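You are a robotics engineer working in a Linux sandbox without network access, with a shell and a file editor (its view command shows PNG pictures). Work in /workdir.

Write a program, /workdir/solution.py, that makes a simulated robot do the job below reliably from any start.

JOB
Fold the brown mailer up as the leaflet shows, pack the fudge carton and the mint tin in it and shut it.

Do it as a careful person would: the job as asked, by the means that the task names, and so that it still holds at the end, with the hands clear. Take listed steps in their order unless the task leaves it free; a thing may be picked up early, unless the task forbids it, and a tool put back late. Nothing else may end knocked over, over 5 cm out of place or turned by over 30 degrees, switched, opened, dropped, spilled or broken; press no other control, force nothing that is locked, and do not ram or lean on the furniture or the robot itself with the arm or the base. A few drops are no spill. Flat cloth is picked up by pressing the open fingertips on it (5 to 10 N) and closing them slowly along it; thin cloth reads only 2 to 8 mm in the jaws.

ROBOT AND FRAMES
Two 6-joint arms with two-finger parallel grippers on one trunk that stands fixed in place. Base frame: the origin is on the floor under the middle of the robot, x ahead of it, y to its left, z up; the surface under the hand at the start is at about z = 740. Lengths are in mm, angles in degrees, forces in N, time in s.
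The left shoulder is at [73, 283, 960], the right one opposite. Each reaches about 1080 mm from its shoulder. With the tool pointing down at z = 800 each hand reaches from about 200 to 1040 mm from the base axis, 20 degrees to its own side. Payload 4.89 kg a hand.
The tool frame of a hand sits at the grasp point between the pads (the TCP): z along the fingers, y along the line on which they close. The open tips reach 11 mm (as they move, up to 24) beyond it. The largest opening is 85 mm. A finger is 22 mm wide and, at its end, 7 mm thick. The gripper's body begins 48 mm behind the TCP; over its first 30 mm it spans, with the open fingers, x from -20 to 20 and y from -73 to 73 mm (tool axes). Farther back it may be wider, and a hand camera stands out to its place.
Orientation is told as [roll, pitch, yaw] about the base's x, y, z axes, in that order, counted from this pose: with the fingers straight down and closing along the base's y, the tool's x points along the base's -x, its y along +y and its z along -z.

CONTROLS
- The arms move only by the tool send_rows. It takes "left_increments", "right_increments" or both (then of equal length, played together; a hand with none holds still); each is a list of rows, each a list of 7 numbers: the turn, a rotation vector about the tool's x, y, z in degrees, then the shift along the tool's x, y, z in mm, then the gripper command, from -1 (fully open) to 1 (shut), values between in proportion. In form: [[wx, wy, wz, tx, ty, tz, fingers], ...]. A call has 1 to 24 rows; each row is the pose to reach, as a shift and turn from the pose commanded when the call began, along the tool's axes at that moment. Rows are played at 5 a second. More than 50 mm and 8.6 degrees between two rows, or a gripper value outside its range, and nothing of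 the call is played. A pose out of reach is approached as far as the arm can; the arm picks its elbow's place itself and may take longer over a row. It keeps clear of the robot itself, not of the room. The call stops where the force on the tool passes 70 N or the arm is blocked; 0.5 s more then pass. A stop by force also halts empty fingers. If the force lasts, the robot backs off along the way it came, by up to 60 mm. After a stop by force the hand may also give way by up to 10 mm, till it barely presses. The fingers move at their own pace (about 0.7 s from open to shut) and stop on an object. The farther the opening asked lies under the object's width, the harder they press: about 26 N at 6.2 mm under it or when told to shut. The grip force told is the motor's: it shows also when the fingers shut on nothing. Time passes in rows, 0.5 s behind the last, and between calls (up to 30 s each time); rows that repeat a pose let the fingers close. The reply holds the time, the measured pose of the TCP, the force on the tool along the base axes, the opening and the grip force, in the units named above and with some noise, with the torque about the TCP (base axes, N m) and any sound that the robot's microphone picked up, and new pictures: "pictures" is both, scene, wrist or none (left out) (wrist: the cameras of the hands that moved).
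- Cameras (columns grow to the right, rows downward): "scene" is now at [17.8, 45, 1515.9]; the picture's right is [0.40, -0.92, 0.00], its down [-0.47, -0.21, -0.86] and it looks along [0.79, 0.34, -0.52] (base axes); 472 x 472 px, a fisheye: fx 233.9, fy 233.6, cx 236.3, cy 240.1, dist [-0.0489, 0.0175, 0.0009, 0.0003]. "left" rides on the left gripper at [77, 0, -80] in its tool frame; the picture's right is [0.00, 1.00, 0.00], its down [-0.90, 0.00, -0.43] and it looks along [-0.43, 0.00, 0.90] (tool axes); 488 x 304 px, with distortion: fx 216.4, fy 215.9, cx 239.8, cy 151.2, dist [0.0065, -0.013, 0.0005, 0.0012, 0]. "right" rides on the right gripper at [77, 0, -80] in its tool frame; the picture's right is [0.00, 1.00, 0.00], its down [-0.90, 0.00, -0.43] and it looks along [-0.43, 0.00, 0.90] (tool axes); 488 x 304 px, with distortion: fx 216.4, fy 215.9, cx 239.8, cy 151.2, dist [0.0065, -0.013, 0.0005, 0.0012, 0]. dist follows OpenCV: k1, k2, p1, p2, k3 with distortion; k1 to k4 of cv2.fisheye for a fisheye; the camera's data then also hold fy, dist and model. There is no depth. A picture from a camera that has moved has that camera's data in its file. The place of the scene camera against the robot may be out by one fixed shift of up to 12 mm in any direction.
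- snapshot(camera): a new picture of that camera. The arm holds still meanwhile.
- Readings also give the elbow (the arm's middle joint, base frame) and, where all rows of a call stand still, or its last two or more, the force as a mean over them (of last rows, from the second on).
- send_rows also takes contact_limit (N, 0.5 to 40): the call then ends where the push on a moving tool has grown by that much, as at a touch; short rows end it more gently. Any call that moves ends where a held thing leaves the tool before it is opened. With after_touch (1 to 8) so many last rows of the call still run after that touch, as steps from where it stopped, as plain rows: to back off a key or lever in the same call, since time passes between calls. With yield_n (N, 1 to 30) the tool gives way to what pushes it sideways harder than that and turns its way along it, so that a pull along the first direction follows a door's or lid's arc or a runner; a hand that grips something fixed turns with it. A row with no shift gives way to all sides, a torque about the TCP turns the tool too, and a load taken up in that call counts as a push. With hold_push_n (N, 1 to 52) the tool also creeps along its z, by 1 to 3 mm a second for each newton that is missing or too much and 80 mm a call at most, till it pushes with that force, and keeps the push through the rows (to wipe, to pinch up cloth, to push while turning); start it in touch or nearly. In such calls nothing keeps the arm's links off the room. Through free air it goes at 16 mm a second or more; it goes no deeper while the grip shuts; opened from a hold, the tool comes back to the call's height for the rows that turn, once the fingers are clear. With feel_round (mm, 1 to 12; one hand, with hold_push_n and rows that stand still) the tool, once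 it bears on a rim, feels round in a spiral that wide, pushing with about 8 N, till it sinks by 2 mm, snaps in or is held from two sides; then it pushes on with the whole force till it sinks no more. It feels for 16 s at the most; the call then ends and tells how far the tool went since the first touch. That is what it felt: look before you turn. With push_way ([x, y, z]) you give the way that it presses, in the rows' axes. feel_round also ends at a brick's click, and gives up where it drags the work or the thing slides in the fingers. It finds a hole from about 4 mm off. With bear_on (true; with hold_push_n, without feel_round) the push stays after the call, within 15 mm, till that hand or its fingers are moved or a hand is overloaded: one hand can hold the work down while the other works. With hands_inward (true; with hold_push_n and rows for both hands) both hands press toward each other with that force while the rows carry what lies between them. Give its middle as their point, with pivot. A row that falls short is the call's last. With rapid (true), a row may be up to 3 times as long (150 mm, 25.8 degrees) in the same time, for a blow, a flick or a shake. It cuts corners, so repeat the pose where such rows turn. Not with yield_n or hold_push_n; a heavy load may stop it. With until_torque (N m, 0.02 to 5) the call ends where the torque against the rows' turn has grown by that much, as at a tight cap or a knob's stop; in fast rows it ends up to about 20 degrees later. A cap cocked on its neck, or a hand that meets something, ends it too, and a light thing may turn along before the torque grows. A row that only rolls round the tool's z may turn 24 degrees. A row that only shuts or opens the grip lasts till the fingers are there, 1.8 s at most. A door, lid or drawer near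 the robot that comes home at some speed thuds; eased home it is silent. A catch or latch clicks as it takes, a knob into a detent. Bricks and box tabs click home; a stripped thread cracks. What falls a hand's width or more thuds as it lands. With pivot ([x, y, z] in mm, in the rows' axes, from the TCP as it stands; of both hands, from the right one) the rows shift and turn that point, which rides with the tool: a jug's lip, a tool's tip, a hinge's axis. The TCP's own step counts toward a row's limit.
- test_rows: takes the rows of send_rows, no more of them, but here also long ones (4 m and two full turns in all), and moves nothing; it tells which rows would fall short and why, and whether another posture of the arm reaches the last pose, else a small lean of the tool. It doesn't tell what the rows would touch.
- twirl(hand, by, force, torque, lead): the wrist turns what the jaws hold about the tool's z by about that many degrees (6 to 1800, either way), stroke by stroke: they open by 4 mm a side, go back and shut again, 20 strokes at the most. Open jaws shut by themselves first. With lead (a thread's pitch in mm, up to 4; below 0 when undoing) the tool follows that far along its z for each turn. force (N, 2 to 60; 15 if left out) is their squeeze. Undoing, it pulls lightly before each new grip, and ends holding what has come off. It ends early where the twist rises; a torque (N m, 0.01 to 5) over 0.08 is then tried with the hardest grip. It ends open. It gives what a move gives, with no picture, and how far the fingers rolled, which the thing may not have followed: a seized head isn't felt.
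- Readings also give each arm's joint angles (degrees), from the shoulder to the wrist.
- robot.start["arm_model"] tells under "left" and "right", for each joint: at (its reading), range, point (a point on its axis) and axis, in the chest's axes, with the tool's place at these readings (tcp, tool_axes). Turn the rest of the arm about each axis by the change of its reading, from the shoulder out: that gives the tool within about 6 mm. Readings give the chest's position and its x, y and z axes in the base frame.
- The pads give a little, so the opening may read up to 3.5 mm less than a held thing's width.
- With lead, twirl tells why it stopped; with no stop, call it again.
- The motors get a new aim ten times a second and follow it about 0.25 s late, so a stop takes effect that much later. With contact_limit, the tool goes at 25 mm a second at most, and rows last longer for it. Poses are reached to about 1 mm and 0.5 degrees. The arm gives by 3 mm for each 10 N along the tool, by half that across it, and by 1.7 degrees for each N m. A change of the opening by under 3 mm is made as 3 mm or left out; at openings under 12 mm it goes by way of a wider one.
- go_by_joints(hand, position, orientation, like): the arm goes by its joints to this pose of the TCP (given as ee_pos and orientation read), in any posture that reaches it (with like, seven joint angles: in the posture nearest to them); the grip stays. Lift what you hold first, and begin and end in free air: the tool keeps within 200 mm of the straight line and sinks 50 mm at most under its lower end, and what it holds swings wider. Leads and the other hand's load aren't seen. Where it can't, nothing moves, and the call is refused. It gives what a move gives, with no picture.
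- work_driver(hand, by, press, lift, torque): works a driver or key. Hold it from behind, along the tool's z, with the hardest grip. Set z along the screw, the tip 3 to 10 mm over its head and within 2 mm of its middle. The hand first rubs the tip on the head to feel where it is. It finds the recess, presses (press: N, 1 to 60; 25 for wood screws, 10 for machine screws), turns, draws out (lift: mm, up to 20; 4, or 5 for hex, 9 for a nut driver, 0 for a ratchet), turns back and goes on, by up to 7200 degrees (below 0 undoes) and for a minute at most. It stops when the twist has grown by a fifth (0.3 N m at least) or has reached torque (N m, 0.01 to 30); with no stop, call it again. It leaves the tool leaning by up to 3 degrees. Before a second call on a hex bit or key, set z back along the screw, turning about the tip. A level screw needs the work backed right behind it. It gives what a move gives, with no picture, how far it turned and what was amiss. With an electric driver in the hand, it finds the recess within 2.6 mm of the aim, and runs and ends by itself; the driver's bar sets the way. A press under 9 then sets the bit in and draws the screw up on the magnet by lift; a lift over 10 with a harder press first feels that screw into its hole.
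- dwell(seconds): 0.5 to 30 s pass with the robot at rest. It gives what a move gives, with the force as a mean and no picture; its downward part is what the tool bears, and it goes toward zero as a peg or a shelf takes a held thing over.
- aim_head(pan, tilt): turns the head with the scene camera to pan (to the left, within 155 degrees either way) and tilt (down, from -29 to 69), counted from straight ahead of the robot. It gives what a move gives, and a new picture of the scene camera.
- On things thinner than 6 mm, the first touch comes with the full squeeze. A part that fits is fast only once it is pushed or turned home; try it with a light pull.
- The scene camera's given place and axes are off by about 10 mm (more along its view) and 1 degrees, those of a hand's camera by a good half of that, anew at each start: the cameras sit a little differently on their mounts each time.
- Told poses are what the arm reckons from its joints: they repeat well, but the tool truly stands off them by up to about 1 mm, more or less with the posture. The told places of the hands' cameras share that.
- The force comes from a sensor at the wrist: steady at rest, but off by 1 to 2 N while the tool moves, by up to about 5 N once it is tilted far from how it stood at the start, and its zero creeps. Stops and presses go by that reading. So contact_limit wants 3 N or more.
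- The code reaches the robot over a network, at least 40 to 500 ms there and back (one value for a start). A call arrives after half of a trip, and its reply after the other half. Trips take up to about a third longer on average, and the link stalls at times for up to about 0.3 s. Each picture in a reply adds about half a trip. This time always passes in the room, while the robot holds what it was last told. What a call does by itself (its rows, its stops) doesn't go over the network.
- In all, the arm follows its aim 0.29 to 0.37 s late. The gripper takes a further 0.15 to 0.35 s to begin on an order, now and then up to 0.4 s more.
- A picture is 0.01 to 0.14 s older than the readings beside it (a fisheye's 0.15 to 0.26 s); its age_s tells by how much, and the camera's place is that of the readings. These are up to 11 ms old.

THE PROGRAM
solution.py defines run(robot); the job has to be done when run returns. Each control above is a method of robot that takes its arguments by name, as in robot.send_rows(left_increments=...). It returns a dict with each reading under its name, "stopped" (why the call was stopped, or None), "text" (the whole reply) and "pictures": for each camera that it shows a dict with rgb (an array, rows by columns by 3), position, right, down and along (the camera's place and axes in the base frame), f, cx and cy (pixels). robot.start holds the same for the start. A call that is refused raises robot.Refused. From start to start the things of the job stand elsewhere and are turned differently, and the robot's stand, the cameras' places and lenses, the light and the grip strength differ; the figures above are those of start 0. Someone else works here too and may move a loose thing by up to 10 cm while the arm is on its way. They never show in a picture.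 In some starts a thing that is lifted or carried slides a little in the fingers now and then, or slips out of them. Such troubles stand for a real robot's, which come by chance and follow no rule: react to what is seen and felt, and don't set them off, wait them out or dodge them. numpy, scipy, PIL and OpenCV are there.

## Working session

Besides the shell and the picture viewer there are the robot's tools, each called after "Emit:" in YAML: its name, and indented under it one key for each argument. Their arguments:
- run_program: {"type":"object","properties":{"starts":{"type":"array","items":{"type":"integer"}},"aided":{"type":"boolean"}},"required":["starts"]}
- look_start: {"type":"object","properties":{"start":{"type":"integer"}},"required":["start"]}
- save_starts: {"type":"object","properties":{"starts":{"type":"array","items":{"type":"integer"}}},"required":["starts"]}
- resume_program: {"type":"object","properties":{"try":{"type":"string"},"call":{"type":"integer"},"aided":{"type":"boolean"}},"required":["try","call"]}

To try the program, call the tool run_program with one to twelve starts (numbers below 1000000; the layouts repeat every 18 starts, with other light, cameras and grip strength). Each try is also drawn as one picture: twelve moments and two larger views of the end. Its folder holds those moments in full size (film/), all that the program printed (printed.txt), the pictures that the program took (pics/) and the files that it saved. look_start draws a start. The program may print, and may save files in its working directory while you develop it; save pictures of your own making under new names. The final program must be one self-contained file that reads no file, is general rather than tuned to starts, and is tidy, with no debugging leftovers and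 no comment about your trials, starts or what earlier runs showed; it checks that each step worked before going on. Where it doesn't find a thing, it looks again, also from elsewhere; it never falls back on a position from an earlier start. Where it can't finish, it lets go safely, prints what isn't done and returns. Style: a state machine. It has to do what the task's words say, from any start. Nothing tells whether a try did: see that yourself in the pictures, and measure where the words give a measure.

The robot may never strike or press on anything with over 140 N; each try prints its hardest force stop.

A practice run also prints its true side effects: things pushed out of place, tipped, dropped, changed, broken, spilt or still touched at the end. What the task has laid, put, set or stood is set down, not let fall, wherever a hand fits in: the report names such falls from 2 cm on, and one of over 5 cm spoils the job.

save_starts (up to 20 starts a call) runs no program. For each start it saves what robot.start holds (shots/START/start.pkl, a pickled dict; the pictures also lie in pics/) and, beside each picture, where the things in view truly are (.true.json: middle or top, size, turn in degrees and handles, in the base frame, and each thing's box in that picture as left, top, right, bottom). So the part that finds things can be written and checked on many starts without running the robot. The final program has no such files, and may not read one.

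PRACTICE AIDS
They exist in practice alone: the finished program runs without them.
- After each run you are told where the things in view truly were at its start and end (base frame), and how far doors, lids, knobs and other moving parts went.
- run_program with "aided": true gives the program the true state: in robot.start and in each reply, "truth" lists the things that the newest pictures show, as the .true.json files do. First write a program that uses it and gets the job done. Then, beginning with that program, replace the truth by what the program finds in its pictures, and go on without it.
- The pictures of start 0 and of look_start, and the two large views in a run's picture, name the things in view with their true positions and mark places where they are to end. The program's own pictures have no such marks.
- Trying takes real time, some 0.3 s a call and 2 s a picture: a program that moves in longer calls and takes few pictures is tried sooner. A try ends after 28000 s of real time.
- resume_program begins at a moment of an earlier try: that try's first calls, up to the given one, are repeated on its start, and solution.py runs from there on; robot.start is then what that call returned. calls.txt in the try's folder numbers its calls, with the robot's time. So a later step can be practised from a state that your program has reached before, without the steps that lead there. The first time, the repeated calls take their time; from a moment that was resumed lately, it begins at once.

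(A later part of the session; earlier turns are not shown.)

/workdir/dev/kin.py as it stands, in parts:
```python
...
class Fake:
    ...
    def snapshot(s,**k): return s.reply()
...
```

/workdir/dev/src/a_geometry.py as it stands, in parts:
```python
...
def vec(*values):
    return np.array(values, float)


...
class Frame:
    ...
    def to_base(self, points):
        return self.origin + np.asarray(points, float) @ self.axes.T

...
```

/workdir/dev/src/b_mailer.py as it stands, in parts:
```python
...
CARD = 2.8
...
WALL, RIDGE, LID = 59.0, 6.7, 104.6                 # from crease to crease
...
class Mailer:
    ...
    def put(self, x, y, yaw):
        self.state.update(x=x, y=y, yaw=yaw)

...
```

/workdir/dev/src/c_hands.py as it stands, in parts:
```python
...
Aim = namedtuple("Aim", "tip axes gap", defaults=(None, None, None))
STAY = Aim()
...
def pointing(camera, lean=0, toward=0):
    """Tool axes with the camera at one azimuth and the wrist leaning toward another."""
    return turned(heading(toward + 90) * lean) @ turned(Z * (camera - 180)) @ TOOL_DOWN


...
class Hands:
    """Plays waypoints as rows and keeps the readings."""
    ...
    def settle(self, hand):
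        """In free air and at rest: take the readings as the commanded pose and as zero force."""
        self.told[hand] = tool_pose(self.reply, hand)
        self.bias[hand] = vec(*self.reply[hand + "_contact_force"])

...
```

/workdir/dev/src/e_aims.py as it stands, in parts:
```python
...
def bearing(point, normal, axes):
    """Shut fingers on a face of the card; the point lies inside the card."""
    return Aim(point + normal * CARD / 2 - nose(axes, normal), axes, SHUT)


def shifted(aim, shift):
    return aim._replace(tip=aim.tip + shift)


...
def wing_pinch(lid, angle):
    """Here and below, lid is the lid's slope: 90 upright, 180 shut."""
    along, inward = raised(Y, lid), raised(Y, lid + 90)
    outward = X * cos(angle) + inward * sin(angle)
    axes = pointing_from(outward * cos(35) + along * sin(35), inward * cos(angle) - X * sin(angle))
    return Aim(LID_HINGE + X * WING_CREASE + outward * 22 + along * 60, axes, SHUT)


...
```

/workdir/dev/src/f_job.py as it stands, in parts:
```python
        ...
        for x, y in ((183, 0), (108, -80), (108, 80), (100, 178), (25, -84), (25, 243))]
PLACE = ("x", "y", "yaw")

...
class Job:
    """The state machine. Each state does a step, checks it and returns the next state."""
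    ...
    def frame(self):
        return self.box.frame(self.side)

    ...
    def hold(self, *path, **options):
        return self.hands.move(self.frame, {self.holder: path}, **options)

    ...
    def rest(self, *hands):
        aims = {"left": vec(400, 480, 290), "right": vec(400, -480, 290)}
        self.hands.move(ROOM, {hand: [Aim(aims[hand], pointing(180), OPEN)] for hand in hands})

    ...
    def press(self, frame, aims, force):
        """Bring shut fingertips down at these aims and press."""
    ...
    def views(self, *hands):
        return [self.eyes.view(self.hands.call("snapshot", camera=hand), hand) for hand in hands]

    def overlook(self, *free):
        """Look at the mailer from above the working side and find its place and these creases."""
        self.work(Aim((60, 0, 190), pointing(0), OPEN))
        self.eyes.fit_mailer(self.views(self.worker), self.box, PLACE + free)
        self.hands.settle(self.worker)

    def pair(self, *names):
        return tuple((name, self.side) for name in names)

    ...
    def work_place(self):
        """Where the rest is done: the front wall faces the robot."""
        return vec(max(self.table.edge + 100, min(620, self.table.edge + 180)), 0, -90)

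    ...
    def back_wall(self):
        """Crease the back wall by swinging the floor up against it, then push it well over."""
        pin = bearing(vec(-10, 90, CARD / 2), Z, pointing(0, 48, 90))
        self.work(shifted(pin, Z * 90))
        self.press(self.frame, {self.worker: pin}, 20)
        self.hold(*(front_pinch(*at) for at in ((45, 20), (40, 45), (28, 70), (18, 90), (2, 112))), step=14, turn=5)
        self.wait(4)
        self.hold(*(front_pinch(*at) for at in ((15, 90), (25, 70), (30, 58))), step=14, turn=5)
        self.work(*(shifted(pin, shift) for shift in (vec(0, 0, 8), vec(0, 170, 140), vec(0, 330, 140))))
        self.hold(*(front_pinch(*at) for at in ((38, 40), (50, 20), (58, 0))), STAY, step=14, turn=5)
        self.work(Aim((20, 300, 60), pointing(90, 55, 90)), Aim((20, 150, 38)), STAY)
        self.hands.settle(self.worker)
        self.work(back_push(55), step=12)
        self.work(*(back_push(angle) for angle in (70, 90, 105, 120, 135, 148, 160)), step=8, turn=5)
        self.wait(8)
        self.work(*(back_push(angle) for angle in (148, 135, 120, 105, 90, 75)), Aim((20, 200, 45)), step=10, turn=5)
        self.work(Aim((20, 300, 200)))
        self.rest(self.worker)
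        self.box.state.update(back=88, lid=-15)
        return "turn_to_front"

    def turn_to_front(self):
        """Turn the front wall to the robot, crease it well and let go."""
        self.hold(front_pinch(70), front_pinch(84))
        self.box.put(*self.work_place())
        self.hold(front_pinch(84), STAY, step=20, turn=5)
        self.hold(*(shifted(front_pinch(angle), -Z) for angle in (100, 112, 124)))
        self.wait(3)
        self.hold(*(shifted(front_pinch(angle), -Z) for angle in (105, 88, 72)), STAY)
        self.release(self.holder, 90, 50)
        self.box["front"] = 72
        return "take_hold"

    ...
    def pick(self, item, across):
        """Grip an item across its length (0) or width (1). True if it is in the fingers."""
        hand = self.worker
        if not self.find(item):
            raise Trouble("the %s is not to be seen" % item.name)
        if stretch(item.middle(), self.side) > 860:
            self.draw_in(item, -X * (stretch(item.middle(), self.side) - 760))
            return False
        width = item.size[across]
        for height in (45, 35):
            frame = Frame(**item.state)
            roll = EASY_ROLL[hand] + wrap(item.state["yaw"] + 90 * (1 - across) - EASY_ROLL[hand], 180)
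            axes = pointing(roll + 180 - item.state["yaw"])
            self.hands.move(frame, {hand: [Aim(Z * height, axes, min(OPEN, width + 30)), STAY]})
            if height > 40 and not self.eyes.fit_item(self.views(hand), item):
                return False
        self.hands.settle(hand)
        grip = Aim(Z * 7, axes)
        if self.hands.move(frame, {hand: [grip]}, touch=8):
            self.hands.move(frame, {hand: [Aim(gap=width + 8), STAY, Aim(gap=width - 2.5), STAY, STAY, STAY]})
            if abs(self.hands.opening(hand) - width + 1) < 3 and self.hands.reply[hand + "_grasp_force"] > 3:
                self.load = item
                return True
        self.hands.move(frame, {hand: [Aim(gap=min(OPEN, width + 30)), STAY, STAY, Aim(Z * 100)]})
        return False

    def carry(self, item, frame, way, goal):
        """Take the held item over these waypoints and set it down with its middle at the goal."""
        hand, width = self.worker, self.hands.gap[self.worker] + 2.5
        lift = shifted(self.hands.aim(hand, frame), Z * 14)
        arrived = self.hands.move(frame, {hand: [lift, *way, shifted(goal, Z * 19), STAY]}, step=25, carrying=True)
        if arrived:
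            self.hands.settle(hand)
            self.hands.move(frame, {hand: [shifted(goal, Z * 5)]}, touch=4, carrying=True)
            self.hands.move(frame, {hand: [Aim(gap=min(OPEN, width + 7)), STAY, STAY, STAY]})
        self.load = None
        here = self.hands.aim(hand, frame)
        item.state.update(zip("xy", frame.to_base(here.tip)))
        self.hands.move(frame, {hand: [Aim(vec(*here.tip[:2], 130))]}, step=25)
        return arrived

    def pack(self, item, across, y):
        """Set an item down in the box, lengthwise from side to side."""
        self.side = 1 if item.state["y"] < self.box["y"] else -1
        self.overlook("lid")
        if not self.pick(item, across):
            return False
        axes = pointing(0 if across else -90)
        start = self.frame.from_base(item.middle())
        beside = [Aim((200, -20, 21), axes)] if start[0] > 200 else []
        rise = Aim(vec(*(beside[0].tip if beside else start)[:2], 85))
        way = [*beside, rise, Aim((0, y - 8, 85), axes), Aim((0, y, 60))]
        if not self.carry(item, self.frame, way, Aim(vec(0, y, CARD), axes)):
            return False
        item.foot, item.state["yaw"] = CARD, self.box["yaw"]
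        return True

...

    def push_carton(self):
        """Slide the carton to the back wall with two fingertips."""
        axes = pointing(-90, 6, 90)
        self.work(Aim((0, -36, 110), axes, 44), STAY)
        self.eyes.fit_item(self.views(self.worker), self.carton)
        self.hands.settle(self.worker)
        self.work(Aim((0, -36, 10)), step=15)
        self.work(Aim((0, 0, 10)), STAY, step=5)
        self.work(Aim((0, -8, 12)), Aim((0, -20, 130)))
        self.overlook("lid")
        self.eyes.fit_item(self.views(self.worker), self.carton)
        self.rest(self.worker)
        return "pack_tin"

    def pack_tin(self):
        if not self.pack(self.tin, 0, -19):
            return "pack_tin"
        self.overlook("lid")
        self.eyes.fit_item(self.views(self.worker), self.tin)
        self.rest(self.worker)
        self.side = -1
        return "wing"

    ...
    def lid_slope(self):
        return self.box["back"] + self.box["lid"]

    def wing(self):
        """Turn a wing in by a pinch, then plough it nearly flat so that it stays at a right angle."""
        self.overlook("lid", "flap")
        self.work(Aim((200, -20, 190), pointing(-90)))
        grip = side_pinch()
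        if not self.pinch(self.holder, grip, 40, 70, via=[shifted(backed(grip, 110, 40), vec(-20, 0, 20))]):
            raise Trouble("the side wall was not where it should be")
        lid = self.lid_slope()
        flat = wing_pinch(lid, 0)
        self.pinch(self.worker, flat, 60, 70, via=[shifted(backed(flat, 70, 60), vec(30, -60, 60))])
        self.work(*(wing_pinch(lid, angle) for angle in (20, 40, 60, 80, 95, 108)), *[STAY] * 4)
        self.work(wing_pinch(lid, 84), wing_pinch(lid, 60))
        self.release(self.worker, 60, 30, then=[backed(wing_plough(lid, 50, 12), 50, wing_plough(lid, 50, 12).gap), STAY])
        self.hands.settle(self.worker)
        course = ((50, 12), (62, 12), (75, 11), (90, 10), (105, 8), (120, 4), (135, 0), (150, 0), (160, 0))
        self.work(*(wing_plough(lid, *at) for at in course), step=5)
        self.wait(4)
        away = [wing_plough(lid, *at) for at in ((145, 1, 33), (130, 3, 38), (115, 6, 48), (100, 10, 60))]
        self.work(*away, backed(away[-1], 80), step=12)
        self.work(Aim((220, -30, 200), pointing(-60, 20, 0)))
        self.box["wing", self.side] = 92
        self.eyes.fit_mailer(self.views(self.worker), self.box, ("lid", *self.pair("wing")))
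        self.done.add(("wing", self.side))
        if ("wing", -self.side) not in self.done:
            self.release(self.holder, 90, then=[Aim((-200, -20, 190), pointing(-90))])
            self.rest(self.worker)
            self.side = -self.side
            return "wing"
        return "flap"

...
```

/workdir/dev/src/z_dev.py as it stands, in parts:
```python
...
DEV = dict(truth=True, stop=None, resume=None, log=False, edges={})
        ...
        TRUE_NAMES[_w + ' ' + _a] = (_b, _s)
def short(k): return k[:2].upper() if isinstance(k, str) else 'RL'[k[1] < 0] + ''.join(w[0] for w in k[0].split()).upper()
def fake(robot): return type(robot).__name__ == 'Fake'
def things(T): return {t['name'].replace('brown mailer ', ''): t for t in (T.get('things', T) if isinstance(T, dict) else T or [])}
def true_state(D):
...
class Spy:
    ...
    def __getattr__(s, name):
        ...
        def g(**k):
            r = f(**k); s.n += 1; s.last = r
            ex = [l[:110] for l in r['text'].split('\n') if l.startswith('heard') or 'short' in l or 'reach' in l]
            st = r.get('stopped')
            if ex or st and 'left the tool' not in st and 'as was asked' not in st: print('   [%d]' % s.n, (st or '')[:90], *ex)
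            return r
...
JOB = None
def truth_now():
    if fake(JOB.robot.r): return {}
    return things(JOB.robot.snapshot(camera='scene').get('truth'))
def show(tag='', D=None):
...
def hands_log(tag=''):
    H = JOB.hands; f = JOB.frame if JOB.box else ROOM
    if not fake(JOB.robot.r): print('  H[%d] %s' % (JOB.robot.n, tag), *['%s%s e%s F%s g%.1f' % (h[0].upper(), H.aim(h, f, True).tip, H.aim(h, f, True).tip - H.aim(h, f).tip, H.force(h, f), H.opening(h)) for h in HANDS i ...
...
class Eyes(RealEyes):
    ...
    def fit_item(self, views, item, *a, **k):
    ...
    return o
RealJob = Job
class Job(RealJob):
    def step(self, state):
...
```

```bash
cd /workdir; cut -c1-200 runs/039*/printed.txt | head -112
```

```text
== survey +1 call 0 t=0
== clear_table +1 call 2 t=4
== line_up +1 call 2 t=4
  T[6] look d[0. 0.] -0.5 t0
== drag +1 call 6 t=8
  H[9] press L[-26.8 -77.2   5.6] e[-0.2 -0.3  4.9] F[ 2.7  0.6 10.5] g0.0 R[-23.6 235.9   5.5] e[-0.2 -0.   4.8] F[ 2.7  1.2 10.4] g0.0
== line_up +1 call 11 t=16
  T[15] look d[-7.1 -8.9] -3.5 t0
== calibrate +1 call 15 t=18
== line_up +1 call 34 t=54
  T[38] look d[0. 0.] 0.0 t0
== front_wall +1 call 38 t=58
  H[41] press L[  31.  -124.9   60.8] e[1.  0.1 0.8] F[-1.1 -0.  -0.2] g0.0 R[30.1 23.6  2.9] e[ 0.1 -0.2 11.5] F[ 7.1  1.1 25.6] g0.0
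== back_wall +1 call 48 t=82
  H[51] press L[ 29.4 -74.4  22.1] e[-0.6 -0.6  0.9] F[ 1.6 -1.2  4.9] g2.9 R[-10.4  85.3   6.8] e[-0.4 -0.3  7.8] F[ 3.7 -0.3 19.7] g0.0
  H[53] wait L[ 29.3 106.1 131.1] e[-0.7  0.3  4. ] F[-0.4  1.2  8.9] g3.2 R[-10.5  85.6   7. ] e[-0.5 -0.   8. ] F[ 2.6  0.6 19.7] g0.0
  T[54] wait d[-2. 74.] 0.3 t110 BA=109 FR=5
  H[61] wait L[ 27.9 -77.4  27.6] e[-2.1 -8.6  2.5] F[  2.8 -18.6   7.3] g3.2 R[16.9 11.7 24.9] e[-3.1  3.9  4.7] F[-2.4 16.4  8.5] g0.0
  T[62] wait d[-4.6 -9.2] 1.1 t0 BA=148 FR=60 LI=-26 RBE=-28 LBE=-28
== turn_to_front +1 call 66 t=135
  H[70] wait L[ 29.5 -37.2  25.1] e[-0.5  1.2  1.5] F[-0.2  0.3  8.4] g3.2
  T[71] wait d[-2.  1.] 0.0 t0 FR=124 BA=76 RBE=-13 LI=-11 LBE=-13
== take_hold +1 call 73 t=154
  T[78] look d[-3.  1.] 0.6 t0 LI=-11 RBE=-13 BA=76 FR=70
  H[80] pinch L[-36.5 -63.9  27.1] e[-0.5 -0.4 -0.7] F[ 0.6  0.6 -0.2] g2.9 R[ 62.5  -2.2 189.4] e[ 0.3 -0.2  0.2] F[ 0.8 -0.1  0.2] g85.3
  T[84] look d[ 1. -1.] -0.6 t0 FR=87 BA=76 LBE=-13 LI=-11
== ears +1 call 84 t=173
  H[88] wait L[-36.4 -55.2  29.7] e[ 0.  -0.9  0.3] F[ 0.6 -0.  -0.5] g2.9 R[ 54.5 -28.2  13.1] e[-0.1  0.3 -0.1] F[-0.3  0.3  0.4] g0.0
  T[89] wait d[0. 0.] 0.5 t0 RFE=158 FR=88 RBE=-13 BA=76 LBE=-13
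  H[94] wait L[-36.7 -54.8  29.7] e[-0.2 -0.4  0.3] F[-0.3  0.6 -0.7] g3.2 R[48.4 40.2 23.5] e[ 0.3  0.4 -0.6] F[ 0.3 -1.3  0.4] g0.0
  T[95] wait d[0. 0.] 0.6 t0 RBE=164 FR=88 RFE=92 BA=71 LI=-11
  T[99] look d[0. 0.] 0.5 t0 FR=88 BA=72 RFE=92 LBE=-13 LI=-11 RBE=96
  H[101] pinch L[ 37.1 -54.4  29.7] e[ 0.2 -0.3  0.3] F[-0.9  1.3  0. ] g2.9 R[-36.3 -54.8  28.3] e[-0.3  0.1 -1.1] F[-0.4 -1.2  0.5] g2.9
  T[105] look d[-0.  1.] 0.1 t1 FR=87 RFE=92 RBE=96 BA=72 LI=-11
== ears -1 call 105 t=223
  H[109] wait L[ 54.5 -27.9  12.9] e[-0.1  0.6 -0.3] F[-0.2  0.8 -0.9] g0.0 R[-36.1 -55.8  28.8] e[-0.2  0.2 -0.6] F[-1.  -1.1 -0.4] g2.9
  T[110] wait d[ 0. -1.] 0.0 t1 LFE=157 FR=87 RFE=92 LBE=-13 RBE=96 BA=72
  H[115] wait L[47.6 41.6 25.2] e[ 0.3  0.  -0.1] F[ 0.3 -0.9 -0.4] g0.0 R[-36.1 -55.6  28.9] e[-0.2  0.4 -0.5] F[-1.7  0.9 -0.1] g3.2
  T[116] wait d[0. 0.] -0.6 t1 LBE=166 FR=87 RFE=92 BA=71 LFE=92 RBE=96 LI=-11
  T[120] look d[ 1. -1.] 0.0 t1 FR=87 RFE=92 RBE=96 BA=71 LFE=92 LI=-11 LBE=98
== straighten -1 call 120 t=263
  H[122] pinch L[85.2 39.  40.2] e[-0.3  0.  -0.3] F[-1.8 -0.9 -0.2] g2.9 R[-36.6 -54.6  28.8] e[ 0.3  0.4 -0.6] F[0.8 0.1 0. ] g3.2
  T[127] look d[0. 0.] 0.0 t1 FR=87 RFE=92 RBE=96 BA=84 LFE=92 LI=-11 LBE=90
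== outer_wall -1 call 127 t=278
  H[134] wait L[40.5  8.7 54.7] e[0.1 0.7 0.2] F[-0.4 -0.1  2.6] g0.0 R[-36.1 -54.   28.3] e[-0.1  0.9 -1. ] F[-1.2 -0.4 -0.4] g2.9
  T[135] wait d[-0.  1.] 0.0 t0 LI=15 LR=92 FR=87 RFE=92 LO=89 LBE=89 LFE=92 BA=84 LI=-11 RBE=96
  T[141] look d[-0.  1.] 0.0 t1 FR=87 RFE=92 RBE=96 BA=83 LI=5 LFE=92 LI=-11
  H[143] pinch L[-36.4 -54.8  29.1] e[-0.4  0.2 -0.3] F[ 0.   0.7 -0.6] g3.2 R[ 36.1 -55.1  28.7] e[ 0.1  0.9 -0.7] F[ 1.4  0.3 -0.3] g2.9
  T[147] look d[0. 0.] -0.1 t1 FR=87 LFE=92 LO=49 LI=5 LR=52 LBE=89 BA=82 RFE=92 LI=-11 RBE=96
== outer_wall +1 call 147 t=325
  H[154] wait L[-35.7 -54.9  29.8] e[0.3 0.1 0.4] F[ 0.7  1.  -0.2] g2.9 R[40.3  8.4 55.3] e[-0.1  0.4  0.8] F[-0.7 -0.7  2.7] g0.0
  T[155] wait d[0. 0.] 0.1 t1 RI=23 FR=87 RR=85 LFE=92 RO=88 RBE=92 RFE=92 BA=82 LI=-11 LO=49 LI=5
  T[161] look d[0. 0.] 0.0 t1 FR=87 LFE=92 LO=49 LI=5 LR=52 LBE=89 BA=81 RFE=92 RI=10 LI=-11
== inner_wall +1 call 161 t=362
   [169]  heard: click, click
  T[174] look d[ 1. -1.] 0.0 t1 FR=89 LFE=92 LO=49 LI=5 LBE=89 LR=52 BA=88 LI=-11 RFE=90 RI=88
  H[176] pinch L[ 36.2 -53.9  30. ] e[-0.1  0.1 -0.1] F[-0.5  1.1 -0.4] g2.9 R[-36.2 -54.4  28.7] e[-0.2  0.5 -0.6] F[-0.2 -0.4 -0.3] g2.9
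  T[180] look d[-0.  1.] -0.5 t1 RI=88 BA=88 LI=-11 LI=5 LBE=89
== inner_wall -1 call 180 t=409
   [193]  heard: click, click
  T[198] look d[1. 1.] 0.0 t2 RI=88 BA=89 LI=-11 LI=87
== pack_carton -1 call 200 t=462
  T[203] look d[0. 0.] 0.5 t0 LI=-11 LI=87 LO=90 BA=89 RI=88
  item[205] fudge carton [743.0, 352.0, 749.0] 175.0 0 moved [0. 0.]
  item[207] fudge carton [685.0, 336.0, 749.0] 174.0 0 moved [-58. -16.]
== push_carton -1 call 215 t=486
  item[217] fudge carton [595.0, 1.0, 752.0] 158.0 0 moved [-27.6  -2.6]
  T[223] look d[3. 0.] 67.0 t0 LI=-12 BA=89 LI=87 LO=90 f[-4.  2. 12.] 66
  item[224] fudge carton [624.0, 7.0, 752.0] 157.0 0 moved [29.  6.]
== pack_tin -1 call 225 t=503
  T[228] look d[0.5 1.3] 0.8 t0 LI=-11 BA=89 LI=87 LO=90 f[ 2.9  3.4 12. ] 0
  item[230] mint tin [812.0, -246.0, 749.0] 172.0 0 moved [0. 0.]
  item[232] mint tin [812.0, -246.0, 749.0] 172.0 0 moved [0. 0.]
  T[243] look d[0. 0.] 0.0 t0 LI=-11 BA=89 LI=87 LO=90 f[ 2.4  2.  12. ] -0 m[  0.3 -27.9  25. ] -0
  item[244] mint tin [613.0, -19.0, 765.0] 158.0 37 moved [-2.6 -8.6]
== wing -1 call 245 t=543
  T[248] look d[0. 0.] 0.0 t0 LI=-11 LI=87 LO=90 BA=89 f[ 2.4  2.  12. ] -0 m[  0.3 -27.9  25. ] -0
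  H[251] pinch L[200.  -19.8 189.5] e[-0.   0.2 -0.5] F[-0.1 -0.8  0.7] g85.0 R[-85.5 -22.2  39.6] e[-0.5 -0.2 -0.4] F[ 0.4  1.  -0.1] g9.7
  H[253] pinch L[ 98.5  66.9 119.2] e[-0.5  0.4  0. ] F[-0.3 -0.1 -0.2] g3.2 R[-85.5 -22.2  39.6] e[-0.5 -0.2 -0.4] F[ 0.3  0.7 -0.5] g9.7
   [254]  left hand out of reach, approached as far as the arm can: row 16 (row 16: the arm would meet the other arm; sh
  H[259] wait L[ 52.3  60.7 114.6] e[-0.6  0.5  0.3] F[ 0.8 -0.2  0.3] g13.7 R[-85.9 -22.3  39.7] e[-0.9 -0.3 -0.3] F[-1.   0.7  0.3] g9.7
  T[260] wait d[-0.9  0.4] -0.5 t0 LW=160 LI=-12 f[ 3.   3.3 12. ] -0 m[ -0.  -26.9  25. ] -0
  T[264] look d[-0.9  0.4] 0.0 t0 BA=90 LI=-11 LI=87 LO=90 f[ 2.  3. 12.] -0 m[ -0.  -26.9  25. ] -0
== wing +1 call 266 t=602
  T[269] look d[0.9 0.4] 0.0 t0 LI=-11 LW=93 BA=90 LI=87 LO=90 f[ 2.  3. 12.] -0 m[ -0.  -26.9  25. ] -0
  H[272] pinch L[-84.6 -22.   39.4] e[ 0.4  0.  -0.6] F[-0.6  0.5  0.4] g9.7 R[199.2 -19.7 189.1] e[-0.8  0.3 -0.9] F[-0.8  0.1 -0.4] g85.3
   [273]  right hand out of reach, approached as far as the arm can: row 6 (row 6: joint 3 at its end (1 is at the shoul
   [274]  right hand out of reach, approached as far as the arm can: row 1 (row 1: joint 3 at its end (1 is at the shoul
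  H[274] pinch L[-84.6 -22.   39.4] e[ 0.4  0.  -0.6] F[-0.1  1.  -0.3] g9.7 R[187.5  -8.6 186.6] e[ 88.5 -75.2  67.4] F[ 0.2 -0.3  0.8] g60.1
   [275]  right hand out of reach, approached as far as the arm can: row 9 (row 9: the arm would meet the other arm; sho
   [277]  right hand out of reach, approached as far as the arm can: row 7 (row 7: joint 3 at its end (1 is at the shoul
   [278]  right hand out of reach, approached as far as the arm can: row 2 (row 2: joint 3 at its end (1 is at the shoul
   [279]  right hand out of reach, approached as far as the arm can: row 3 (row 3: joint 3 at its end (1 is at the shoul
  H[281] wait L[-84.6 -22.   39.4] e[ 0.4  0.  -0.6] F[-0.4  0.9 -0.3] g9.7 R[193.3  -0.8 222.5] e[140.4 -61.1 108.1] F[ 0.2  0.5 -0.1] g13.7
  T[282] wait d[0. 0.] 0.0 t0 LO=90 LW=93 BA=90 LI=-11 f[ 2.  3. 12.] -0 m[ -1.  -27.3  25. ] -0
   [283]  right hand out of reach, approached as far as the arm can: row 7 (row 7: joint 3 at its end (1 is at the shoul
  T[286] look d[0. 0.] 0.0 t0 LO=90 LW=93 BA=90 LI=-11 f[ 2.  3. 12.] -0 m[ -0.6 -28.2  25. ] -0
== flap +1 call 286 t=641
   [287]  right hand out of reach, approached as far as the arm can: row 7 (row 7: joint 3 at its end (1 is at the shoul
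  H[288] pinch L[-84.4 -22.   39.4] e[ 0.6  0.  -0.6] F[ 0.1 -0.4 -0.2] g9.7 R[ 29.   80.4 186.7] e[-1.  -0.   0.3] F[-0.4  0.   0.5] g3.2
   [289]  right hand out of reach, approached as far as the arm can: row 6 (row 6: the arm would meet the other arm; sho
  H[293] wait L[-219.9  -19.3  169.8] e[ 0.1  0.7 -0.2] F[-0.4 -0.1  0.2] g40.3 R[ 29.2 -19.8 277.2] e[ -0.8  34.2 153.6] F[-0.7  1.4 -2. ] g2.9
  T[294] wait d[5.8 9.8] -0.3 t37 FL=11 LI=-20 LW=93 LO=90 BA=88 f[ 6.3  5.7 83. ] -0 m[  4.  -26.4  74. ] -0
   [296]  right hand out of reach, approached as far as the arm can: row 17 (row 17: joint 3 at its end (1 is at the sho
== shut +1 call 296 t=671
   [297]  right hand out of reach, approached as far as the arm can: row 1 (row 1: joint 3 at its end (1 is at the shoul
  T[300] look d[ 6.8 37.1] 1.8 t0 LW=93 FL=11 LO=90 LI=-15 BA=89 f[ 8.2 38.8 12. ] 2 m[ 7.1  9.3 25. ] 2
   [304]  right hand out of reach, approached as far as the arm can: row 10 (row 10: joint 3 at its end (1 is at the sho
   [305]  right hand out of reach, approached as far as the arm can: row 5 (row 5: the arm would meet the other arm; sho
   [306]  right hand out of reach, approached as far as the arm can: row 2 (row 2: the arm would meet the other arm; sho
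   [307]  right hand out of reach, approached as far as the arm can: row 1 (row 1: the arm would meet the other arm; sho
   [308]  right hand out of reach, approached as far as the arm can: row 1 (row 1: the arm would meet the other arm; sho
```

```bash
cd /workdir/dev; python3 - <<'E'
p='/workdir/dev/src/f_job.py'; s=open(p).read()
s=s.replace("grip = Aim(Z * 7, axes)","grip = Aim(Z * GRIP_HEIGHT, axes)")
s=s.replace("shifted(goal, Z * 19), STAY]","shifted(goal, Z * (GRIP_HEIGHT + 12)), STAY]").replace("[shifted(goal, Z * 5)]","[shifted(goal, Z * (GRIP_HEIGHT - 1))]").replace("width + 7)), STAY","width + 3.5)), STAY")
s=s.replace("Aim((200, -20, 21), axes)","Aim((200, -20, GRIP_HEIGHT + 14), axes)").replace("[:2], 85))","[:2], 88))").replace("Aim((0, y - 8, 85), axes), Aim((0, y, 60))","Aim((0, y, 88), axes)")
s=s.replace('PLACE = ("x"','GRIP_HEIGHT = 11.0                                  # a shallow grip keeps the fingers\' links above the walls\nPLACE = ("x"')
s=s.replace("(70, 90, 105, 120, 135, 148, 160)","(70, 90, 105, 120, 135, 152)").replace("(148, 135, 120, 105, 90, 75)","(135, 120, 105, 90, 75)")
open(p,'w').write(s)
p='/workdir/dev/src/z_dev.py'; s=open(p).read()
s=s.replace("def short(k): return k[:2].upper() if isinstance(k, str) else 'RL'[k[1] < 0] + ''.join(w[0] for w in k[0].split()).upper()","def short(k): return k[:2] if isinstance(k, str) else 'RL'[k[1] < 0] + ''.join(w[0] for w in k[0].split()).upper()")
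s=s.replace("ex = [l[:110] for l","ex = [l[:25] + l[62:150] if 'reach' in l else l[:90] for l")
s=s.replace('''RealJob = Job
''','''_move = Hands.move
def move(self, frame, paths, *a, **k):
    r = _move(self, frame, paths, *a, **k)
    if JOB.now in DEV.get('trace', ()): hands_log(str(r)); show()
    return r
Hands.move = move
RealJob = Job
''')
open(p,'w').write(s)
E
./bd resume=039:200 "trace=('pack_carton','push_carton')" stop=wing
```

```text
resume /workdir/runs/039_start0/state_200.pkl ('pack_carton', 200)
```

Emit:
resume_program:
  try: "039_start0"
  call: 200
  aided: true

```text
start 0: the program ran to its end; ended at 543 s after 62 calls; force stops 0; side effects: none; picture: runs/040_start0/film.png
truly, at the start (base frame, mm): brown mailer middle [685.0, 101.0, 741.0], turned 168.0 degrees; fudge carton middle [743.0, 352.0, 749.0], turned 175.0 degrees; brown mailer inside top [684.0, 97.0, 743.0], turned 168.0 degrees; mint tin middle [812.0, -246.0, 749.0], turned 172.0 degrees; brown mailer tuck flap middle [632.0, -137.0, 741.0], turned to -0.0 degrees (shut 90.0, open 0.0); brown mailer left lid wing middle [745.0, -83.0, 741.0], turned to 0.0 degrees (shut 90.0, open 0.0); brown mailer lid middle [649.0, -61.0, 741.0], turned to -0.0 degrees (shut 90.0, open 0.0); brown mailer right front ear middle [596.0, 204.0, 741.0], turned to -0.0 degrees (shut 90.0, open 0.0); brown mailer front wall middle [703.0, 182.0, 741.0], turned to 0.0 degrees (shut 90.0, open 0.0); brown mailer left back ear middle [773.0, -3.0, 741.0], turned to 0.0 degrees (shut 90.0, open 0.0); brown mailer right lid wing middle [553.0, -40.0, 741.0], turned to 0.0 degrees (shut 90.0, open 0.0); brown mailer back wall middle [667.0, 19.0, 741.0], turned to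 -0.0 degrees (shut 90.0, open 0.0); brown mailer right outer wall middle [570.0, 126.0, 741.0], turned to -0.0 degrees (shut 90.0, open 0.0); brown mailer left front ear middle [809.0, 158.0, 741.0], turned to -0.0 degrees (shut 90.0, open 0.0); brown mailer right wall top middle [538.0, 133.0, 741.0], turned to -0.0 degrees (shut 90.0, open 0.0); brown mailer right inner wall middle [506.0, 140.0, 741.0], turned to -0.0 degrees (shut 90.0, open 0.0)
truly, at the end (base frame, mm): brown mailer middle [634.0, 3.0, 741.0], turned -90.0 degrees; fudge carton middle [655.0, 4.0, 752.0], turned 90.0 degrees; brown mailer inside top [638.0, 3.0, 743.0], turned -90.0 degrees; mint tin middle [613.0, 3.0, 761.0], turned 90.0 degrees
truly, parts that move: brown mailer tuck flap turns from 90 (shut) to 0 (open) degrees: -0 at the start, -1 to -0 on the way, -0.9 at the end; brown mailer left lid wing turns from 90 (shut) to 0 (open) degrees: 0 at the start, 0 to 0.1 on the way, 0.1 at the end; brown mailer lid turns from 90 (shut) to 0 (open) degrees: -0 at the start, -26.2 to 0.8 on the way, -11.9 at the end; brown mailer right front ear turns from 90 (shut) to 0 (open) degrees: -0 at the start, -0 to 157.8 on the way, 89.5 at the end; brown mailer front wall turns from 90 (shut) to 0 (open) degrees: 0 at the start, 0 to 124.1 on the way, 89.5 at the end; brown mailer left back ear turns from 90 (shut) to 0 (open) degrees: 0 at the start, -27.8 to 166.4 on the way, 89.5 at the end; brown mailer right lid wing turns from 90 (shut) to 0 (open) degrees: 0 at the start, 0 to 0.2 on the way, 0.2 at the end; brown mailer back wall turns from 90 (shut) to 0 (open) degrees: -0 at the start, -0 to 148.3 on the way, 89.3 at the end
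2.5  65.6  34.8] e[ 0.1 -0.3 -0.2] F[-0.1  0.6  0.1] g70.6
  T[212]  d[0. 0.] 0.0 t0 LO=90 LI=87 ba=89 li=-11
  H[213] True L[332.3  65.9  11.1] e[-0.1 -0.1  0.1] F[-0.2 -0.4  0.2] g70.6
  T[214]  d[0. 0.] 0.0 t0 LO=90 LI=87 ba=89 li=-11
  H[215] True L[332.3  66.   11.1] e[-0.2  0.1  0.1] F[ 0.  -0.3 -0.2] g39.6
  T[216]  d[0. 0.] 0.0 t0 LO=90 LI=87 ba=89 li=-11
  H[218] True L[-0.6  1.2 25.6] e[-0.6  1.2 -0.2] F[-0.5 -0.5 -0.9] g39.6
  T[219]  d[0. 0.] 0.0 t1 ba=89 LI=87 LO=90 li=-11 f[ 0.  1. 24.] -0
  H[220] True L[ 0.3 -0.2 13.9] e[ 0.3 -0.2  1.1] F[ 0.5 -0.3  1.3] g39.6
  T[221]  d[-0.  1.] 0.1 t1 ba=89 LI=87 LO=90 li=-13 f[ 0.  0. 13.] -0
  H[222] True L[ 0.4  0.  13.8] e[0.4 0.  1. ] F[-0.   1.   1.7] g43.2
  T[223]  d[0. 0.] 0.0 t0 ba=89 LI=87 LO=90 li=-14 f[-0. -1. 12.] -0
  H[224] True L[  0.4  -0.3 130.1] e[ 0.4 -0.3  0.1] F[0.2 0.  0.9] g43.2
  T[225]  d[0. 0.] -0.5 t0 li=-12 ba=89 LI=87 LO=90 f[-0. -1. 12.] -0
== push_carton -1 call 225 t=487
  H[226] True L[  0.6 -36.9 110.1] e[ 0.6 -0.9  0.1] F[0.1 0.7 0.4] g43.2
  T[227]  d[0. 0.] -0.5 t0 li=-12 LI=87 ba=89 LO=90 f[-0. -1. 12.] -0
  item[228] fudge carton [621.0, 3.0, 752.0] 90.0 0 moved [-1.  0.]
  H[229] True L[ -0.6 -35.5  10.2] e[-0.6  0.5  0.2] F[ 0.2 -0.5  0.2] g43.2
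  T[230]  d[0. 0.] -0.5 t0 RI=88 ba=89 LI=87 LO=90 li=-12 f[-0. -1. 12.] -0
  H[231] True L[ 0.3  0.3 10.2] e[0.3 0.3 0.2] F[ 0.2 -0.3  0. ] g43.2
  T[232]  d[-0.1 11. ] 0.0 t0 ba=89 LI=87 RI=88 LO=90 li=-12 f[-0.7 32.  12. ] -0
  H[233] True L[  0.3 -19.6 129.7] e[ 0.3  0.4 -0.3] F[ 0.1 -0.4  0.3] g43.2
  T[234]  d[-0.1 11. ] 0.0 t0 li=-12 ba=89 LI=87 RI=88 LO=90 f[-0.7 32.  12. ] -0
  H[235] True L[ 60.    1.1 190. ] e[-0.   1.1 -0. ] F[ 0.2  0.2 -0.3] g85.3
  T[236]  d[-0.1 11. ] 0.0 t0 li=-12 LI=87 LO=90 ba=89 f[-0.7 32.  12. ] -0
  T[238] look d[-0.1 11. ] 0.0 t0 li=-12 LI=87 LO=90 ba=89 f[-0.7 32.  12. ] -0
  item[239] fudge carton [654.0, 4.0, 752.0] 90.0 0 moved [33.  1.]
  H[240] True
  T[241]  d[0. 0.] -0.5 t0 f[-0.8 21.  12. ] -0
== pack_tin -1 call 241 t=506
  T[244] look d[0. 0.] 0.0 t0 li=-12 RI=88 ba=89 f[-0.8 21.  12. ] -0
  item[246] mint tin [812.0, -246.0, 749.0] 172.0 0 moved [0. 0.]
  item[248] mint tin [812.0, -246.0, 749.0] 172.0 0 moved [0. 0.]
  T[259] look d[0. 1.] 0.0 t0 li=-12 RI=88 ba=89 f[-0.8 22.  12. ] -0 m[ -0.2 -20.   21. ] -0
  item[260] mint tin [613.0, 3.0, 761.0] 90.0 24 moved [-1.6 -0.4]
END call 261 t 542.9
  T[262] end d[0. 0.] -0.5 t0 f[-0.8 21.  12. ] -0 m[ -0.2 -21.   21. ] -0
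```

```bash
cd /workdir/dev; python3 - <<'E'
p='/workdir/dev/src/f_job.py'; s=open(p).read()
a=s.index('    def push_carton'); b=s.index('    def pack_tin')
s=s[:a]+'''    def push_carton(self):
        """Slide the carton to the back wall with two fingertips, while the other hand holds the box down."""
        self.overlook("lid")
        self.eyes.fit_item(self.views(self.worker), self.carton)
        pin = bearing(vec(-85, 0, CARD / 2 + WALL), Z, pointing(180, 40, 180))
        self.hands.move(self.frame, {self.holder: [shifted(pin, vec(-80, 0, 80)), shifted(pin, Z * 30)],
                                     self.worker: [Aim((0, -36, 130), pointing(-90, 6, 90), 44)]})
        self.press(self.frame, {self.holder: pin}, 10)
        self.hands.settle(self.worker)
        self.work(Aim((0, -36, 10)), step=15)
        self.work(Aim((0, 1, 10)), STAY, step=5)
        self.work(Aim((0, -8, 12)), Aim((0, -20, 130)))
        self.hold(shifted(pin, Z * 20), shifted(pin, vec(-100, 0, 80)))
        self.rest(self.holder)
        self.carton.state.update(zip("xy", self.frame.to_base((0, 31, 0))))
        self.overlook("lid")
        self.eyes.fit_item(self.views(self.worker), self.carton)
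        self.rest(self.worker)
        return "pack_tin"

'''+s[b:]
s=s.replace('''        lid = self.lid_slope()
        flat = wing_pinch(lid, 0)''','''        self.box.put(*self.work_place())
        self.hold(grip, STAY, step=10, turn=4)
        self.work(Aim((200, -20, 190), pointing(-90)))
        lid = self.lid_slope()
        flat = wing_pinch(lid, 0)''')
open(p,'w').write(s)
E
cat > p_split.py <<'E'
_work = Job.work
def work(self, *path, **k):
    if self.now == 'inner_wall' and len(path) >= 8:
        for aim in path:
            if aim is STAY: continue
            _work(self, aim, STAY, **k); hands_log(); S = true_state(things(self.robot.snapshot(camera=self.worker)['truth'])); S.update(true_state(truth_now()))
            print('      ', *['%s=%.0f' % (short(n), S[n]) for n in ('front', 'back') + self.pair('outer', 'ridge', 'inner', 'front ear', 'back ear') if n in S])
        return True
    return _work(self, *path, **k)
Job.work = work
E
./bd resume=039:180 patch=p_split.py log=True
```

```text
resume /workdir/runs/039_start0/state_180.pkl ('inner_wall', 180)
```

Emit:
resume_program:
  try: "039_start0"
  call: 180
  aided: true

```text
start 0: the program ran to its end; ended at 771 s after 190 calls; force stops 0; side effects: none; picture: runs/041_start0/film.png
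truly, at the start (base frame, mm): brown mailer middle [685.0, 101.0, 741.0], turned 168.0 degrees; fudge carton middle [743.0, 352.0, 749.0], turned 175.0 degrees; brown mailer inside top [684.0, 97.0, 743.0], turned 168.0 degrees; mint tin middle [812.0, -246.0, 749.0], turned 172.0 degrees; brown mailer tuck flap middle [632.0, -137.0, 741.0], turned to -0.0 degrees (shut 90.0, open 0.0); brown mailer left lid wing middle [745.0, -83.0, 741.0], turned to 0.0 degrees (shut 90.0, open 0.0); brown mailer lid middle [649.0, -61.0, 741.0], turned to -0.0 degrees (shut 90.0, open 0.0); brown mailer right front ear middle [596.0, 204.0, 741.0], turned to -0.0 degrees (shut 90.0, open 0.0); brown mailer front wall middle [703.0, 182.0, 741.0], turned to 0.0 degrees (shut 90.0, open 0.0); brown mailer left back ear middle [773.0, -3.0, 741.0], turned to 0.0 degrees (shut 90.0, open 0.0); brown mailer right lid wing middle [553.0, -40.0, 741.0], turned to 0.0 degrees (shut 90.0, open 0.0); brown mailer back wall middle [667.0, 19.0, 741.0], turned to -0.0 degrees (shut 90.0, open 0.0); brown mailer right outer wall middle [570.0, 126.0, 741.0], turned to -0.0 degrees (shut 90.0, open 0.0); brown mailer left front ear middle [809.0, 158.0, 741.0], turned to -0.0 degrees (shut 90.0, open 0.0); brown mailer right wall top middle [538.0, 133.0, 741.0], turned to -0.0 degrees (shut 90.0, open 0.0); brown mailer right inner wall middle [506.0, 140.0, 741.0], turned to -0.0 degrees (shut 90.0, open 0.0)
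truly, at the end (base frame, mm): brown mailer middle [624.0, 0.0, 741.0], turned -90.0 degrees; mint tin middle [606.0, 1.0, 752.0], turned 90.0 degrees
truly, parts that move: brown mailer tuck flap turns from 90 (shut) to 0 (open) degrees: -0 at the start, -1 to 108.6 on the way, 88.1 at the end; brown mailer left lid wing turns from 90 (shut) to 0 (open) degrees: 0 at the start, 0 to 162.4 on the way, 94.6 at the end; brown mailer lid turns from 90 (shut) to 0 (open) degrees: -0 at the start, -26.2 to 91.5 on the way, 91.5 at the end; brown mailer right front ear turns from 90 (shut) to 0 (open) degrees: -0 at the start, -0 to 157.8 on the way, 89.5 at the end; brown mailer front wall turns from 90 (shut) to 0 (open) degrees: 0 at the start, 0 to 124.1 on the way, 89.3 at the end; brown mailer left back ear turns from 90 (shut) to 0 (open) degrees: 0 at the start, -27.8 to 166.4 on the way, 89.5 at the end; brown mailer right lid wing turns from 90 (shut) to 0 (open) degrees: 0 at the start, -0.4 to 159.5 on the way, 93 at the end; brown mailer back wall turns from 90 (shut) to 0 (open) degrees: -0 at the start, -0 to 148.3 on the way, 91 at the end
 0.0 t0 li=-12 RI=88 ba=89 LR=93 f[-1. 32. 12.] 0 m[ -0. -18.  12.] 0
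  item[294] mint tin [603.0, 1.0, 752.0] 90.0 0 moved [1. 0.]
== wing -1 call 295 t=575
  T[298] look d[0. 0.] 0.0 t0 li=-12 LR=93 LI=86 ba=89 f[-1. 32. 12.] 0 m[ -0. -18.  12.] 0
  H[301] pinch L[200.9 -20.3 190. ] e[ 0.9 -0.3 -0. ] F[-0.4 -0.4  0.8] g85.3 R[-84.6 -22.3  40.7] e[ 0.4 -0.3  0.7] F[ 0.1 -0.5  1.5] g9.7
  H[305] pinch L[ 98.8  68.4 119.9] e[-0.2  0.4  1. ] F[-0.1 -0.1  0. ] g2.9 R[-84.6 -21.1  40.6] e[0.4 0.9 0.6] F[-0.1  0.2 -0.2] g9.7
  H[311] wait L[ 53.7  61.8 114.6] e[0.9 0.3 0.4] F[2.8 0.4 0.2] g11.9 R[-85.8 -21.7  40.7] e[-0.8  0.3  0.7] F[-1.9 -0.8 -0.2] g9.7
  T[312] wait d[-1.  1.] -0.5 t0 LW=162 li=-12 LR=93 f[ 0. 33. 12.] 0 m[ -0. -17.  12.] 0
  T[316] look d[0. 0.] 0.0 t0 ba=90 li=-11 LI=86 LR=93 f[-1. 33. 12.] 0 m[ -1. -18.  12.] 0
== wing +1 call 318 t=635
  T[321] look d[0. 0.] 0.0 t0 li=-11 LW=95 ba=90 LR=93 LI=86 f[-1. 33. 12.] 0 m[ -1. -18.  12.] 0
  H[324] pinch L[-84.8 -20.9  40.6] e[0.2 1.1 0.6] F[0.4 0.9 0.3] g9.7 R[199.5 -20.2 189.4] e[-0.5 -0.2 -0.6] F[-1.4 -0.6  0.3] g85.0
  H[328] pinch L[-84.8 -20.9  40.5] e[0.2 1.1 0.5] F[0.2 1.1 0.2] g9.7 R[ 99.1  65.9 119.5] e[ 0.1 -0.4  0.3] F[-0.2  0.6  0.5] g2.9
  H[334] wait L[-85.2 -20.8  40.5] e[-0.2  1.2  0.5] F[-2.   0.3 -0.1] g9.7 R[ 53.5  60.3 114.7] e[0.7 0.3 0.3] F[ 1.5 -0.5  0.9] g14.0
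  T[335] wait d[0. 1.] 0.5 t0 RW=160 LR=93 LI=87 li=-11 LW=95 f[-2. 33. 12.] 0 m[ -1. -17.  12.] 0
  T[339] look d[0. 0.] 0.0 t0 LR=93 LI=87 LW=95 ba=90 li=-10 RW=93 f[-1. 32. 12.] 0 m[ -1. -18.  12.] 0
== flap +1 call 339 t=689
  H[341] pinch L[-84.9 -21.2  40.5] e[0.1 0.8 0.5] F[ 0.1  1.  -0.3] g9.7 R[ 30.3  78.5 187. ] e[ 0.3 -0.4  0.3] F[-0.2 -0.2  0.4] g3.2
  H[346] wait L[-220.3  -20.1  169.9] e[-0.3 -0.1 -0.1] F[ 0.5  0.2 -0.2] g40.7 R[ 29.5 -54.5 125.1] e[-0.5 -0.5  1.6] F[-2.5 -1.3  3.3] g2.9
  T[347] wait d[-1.  2.] 0.0 t0 fl=34 li=51 RW=93 LW=95 ba=91 LI=87 f[-3. 34. 12.] 0 m[ -2. -16.  12.] 0
== shut +1 call 349 t=720
  T[353] look d[-1.  5.] 0.0 t0 RW=93 LW=95 fl=51 LI=87 li=27 ba=90 f[-2. 36. 12.] 0 m[ -1. -14.  12.] 0
  H[361] wait L[ 0.6 66.6 48.1] e[0.6 0.1 0.1] F[-0.4  0.  -0.6] g0.0 R[  0.5 -52.8  55.4] e[ 0.5 -0.1  1.5] F[-0.9 -1.   4.6] g70.9
  T[362] wait d[ 1. -1.] 0.5 t0 fl=88 ba=91 li=92 RW=93 LW=95 LI=87 f[-1. 31. 12.] 0 m[ -0. -19.  12.] 0
  T[368] look d[ 1. -1.] 0.5 t0 RW=93 ba=91 LW=95 LI=87 m[ -0. -19.  12.] 0
END call 369 t 770.5
  T[370] end d[0. 0.] -0.5 t0 m[ -1.2 -18.   12. ] -0
```

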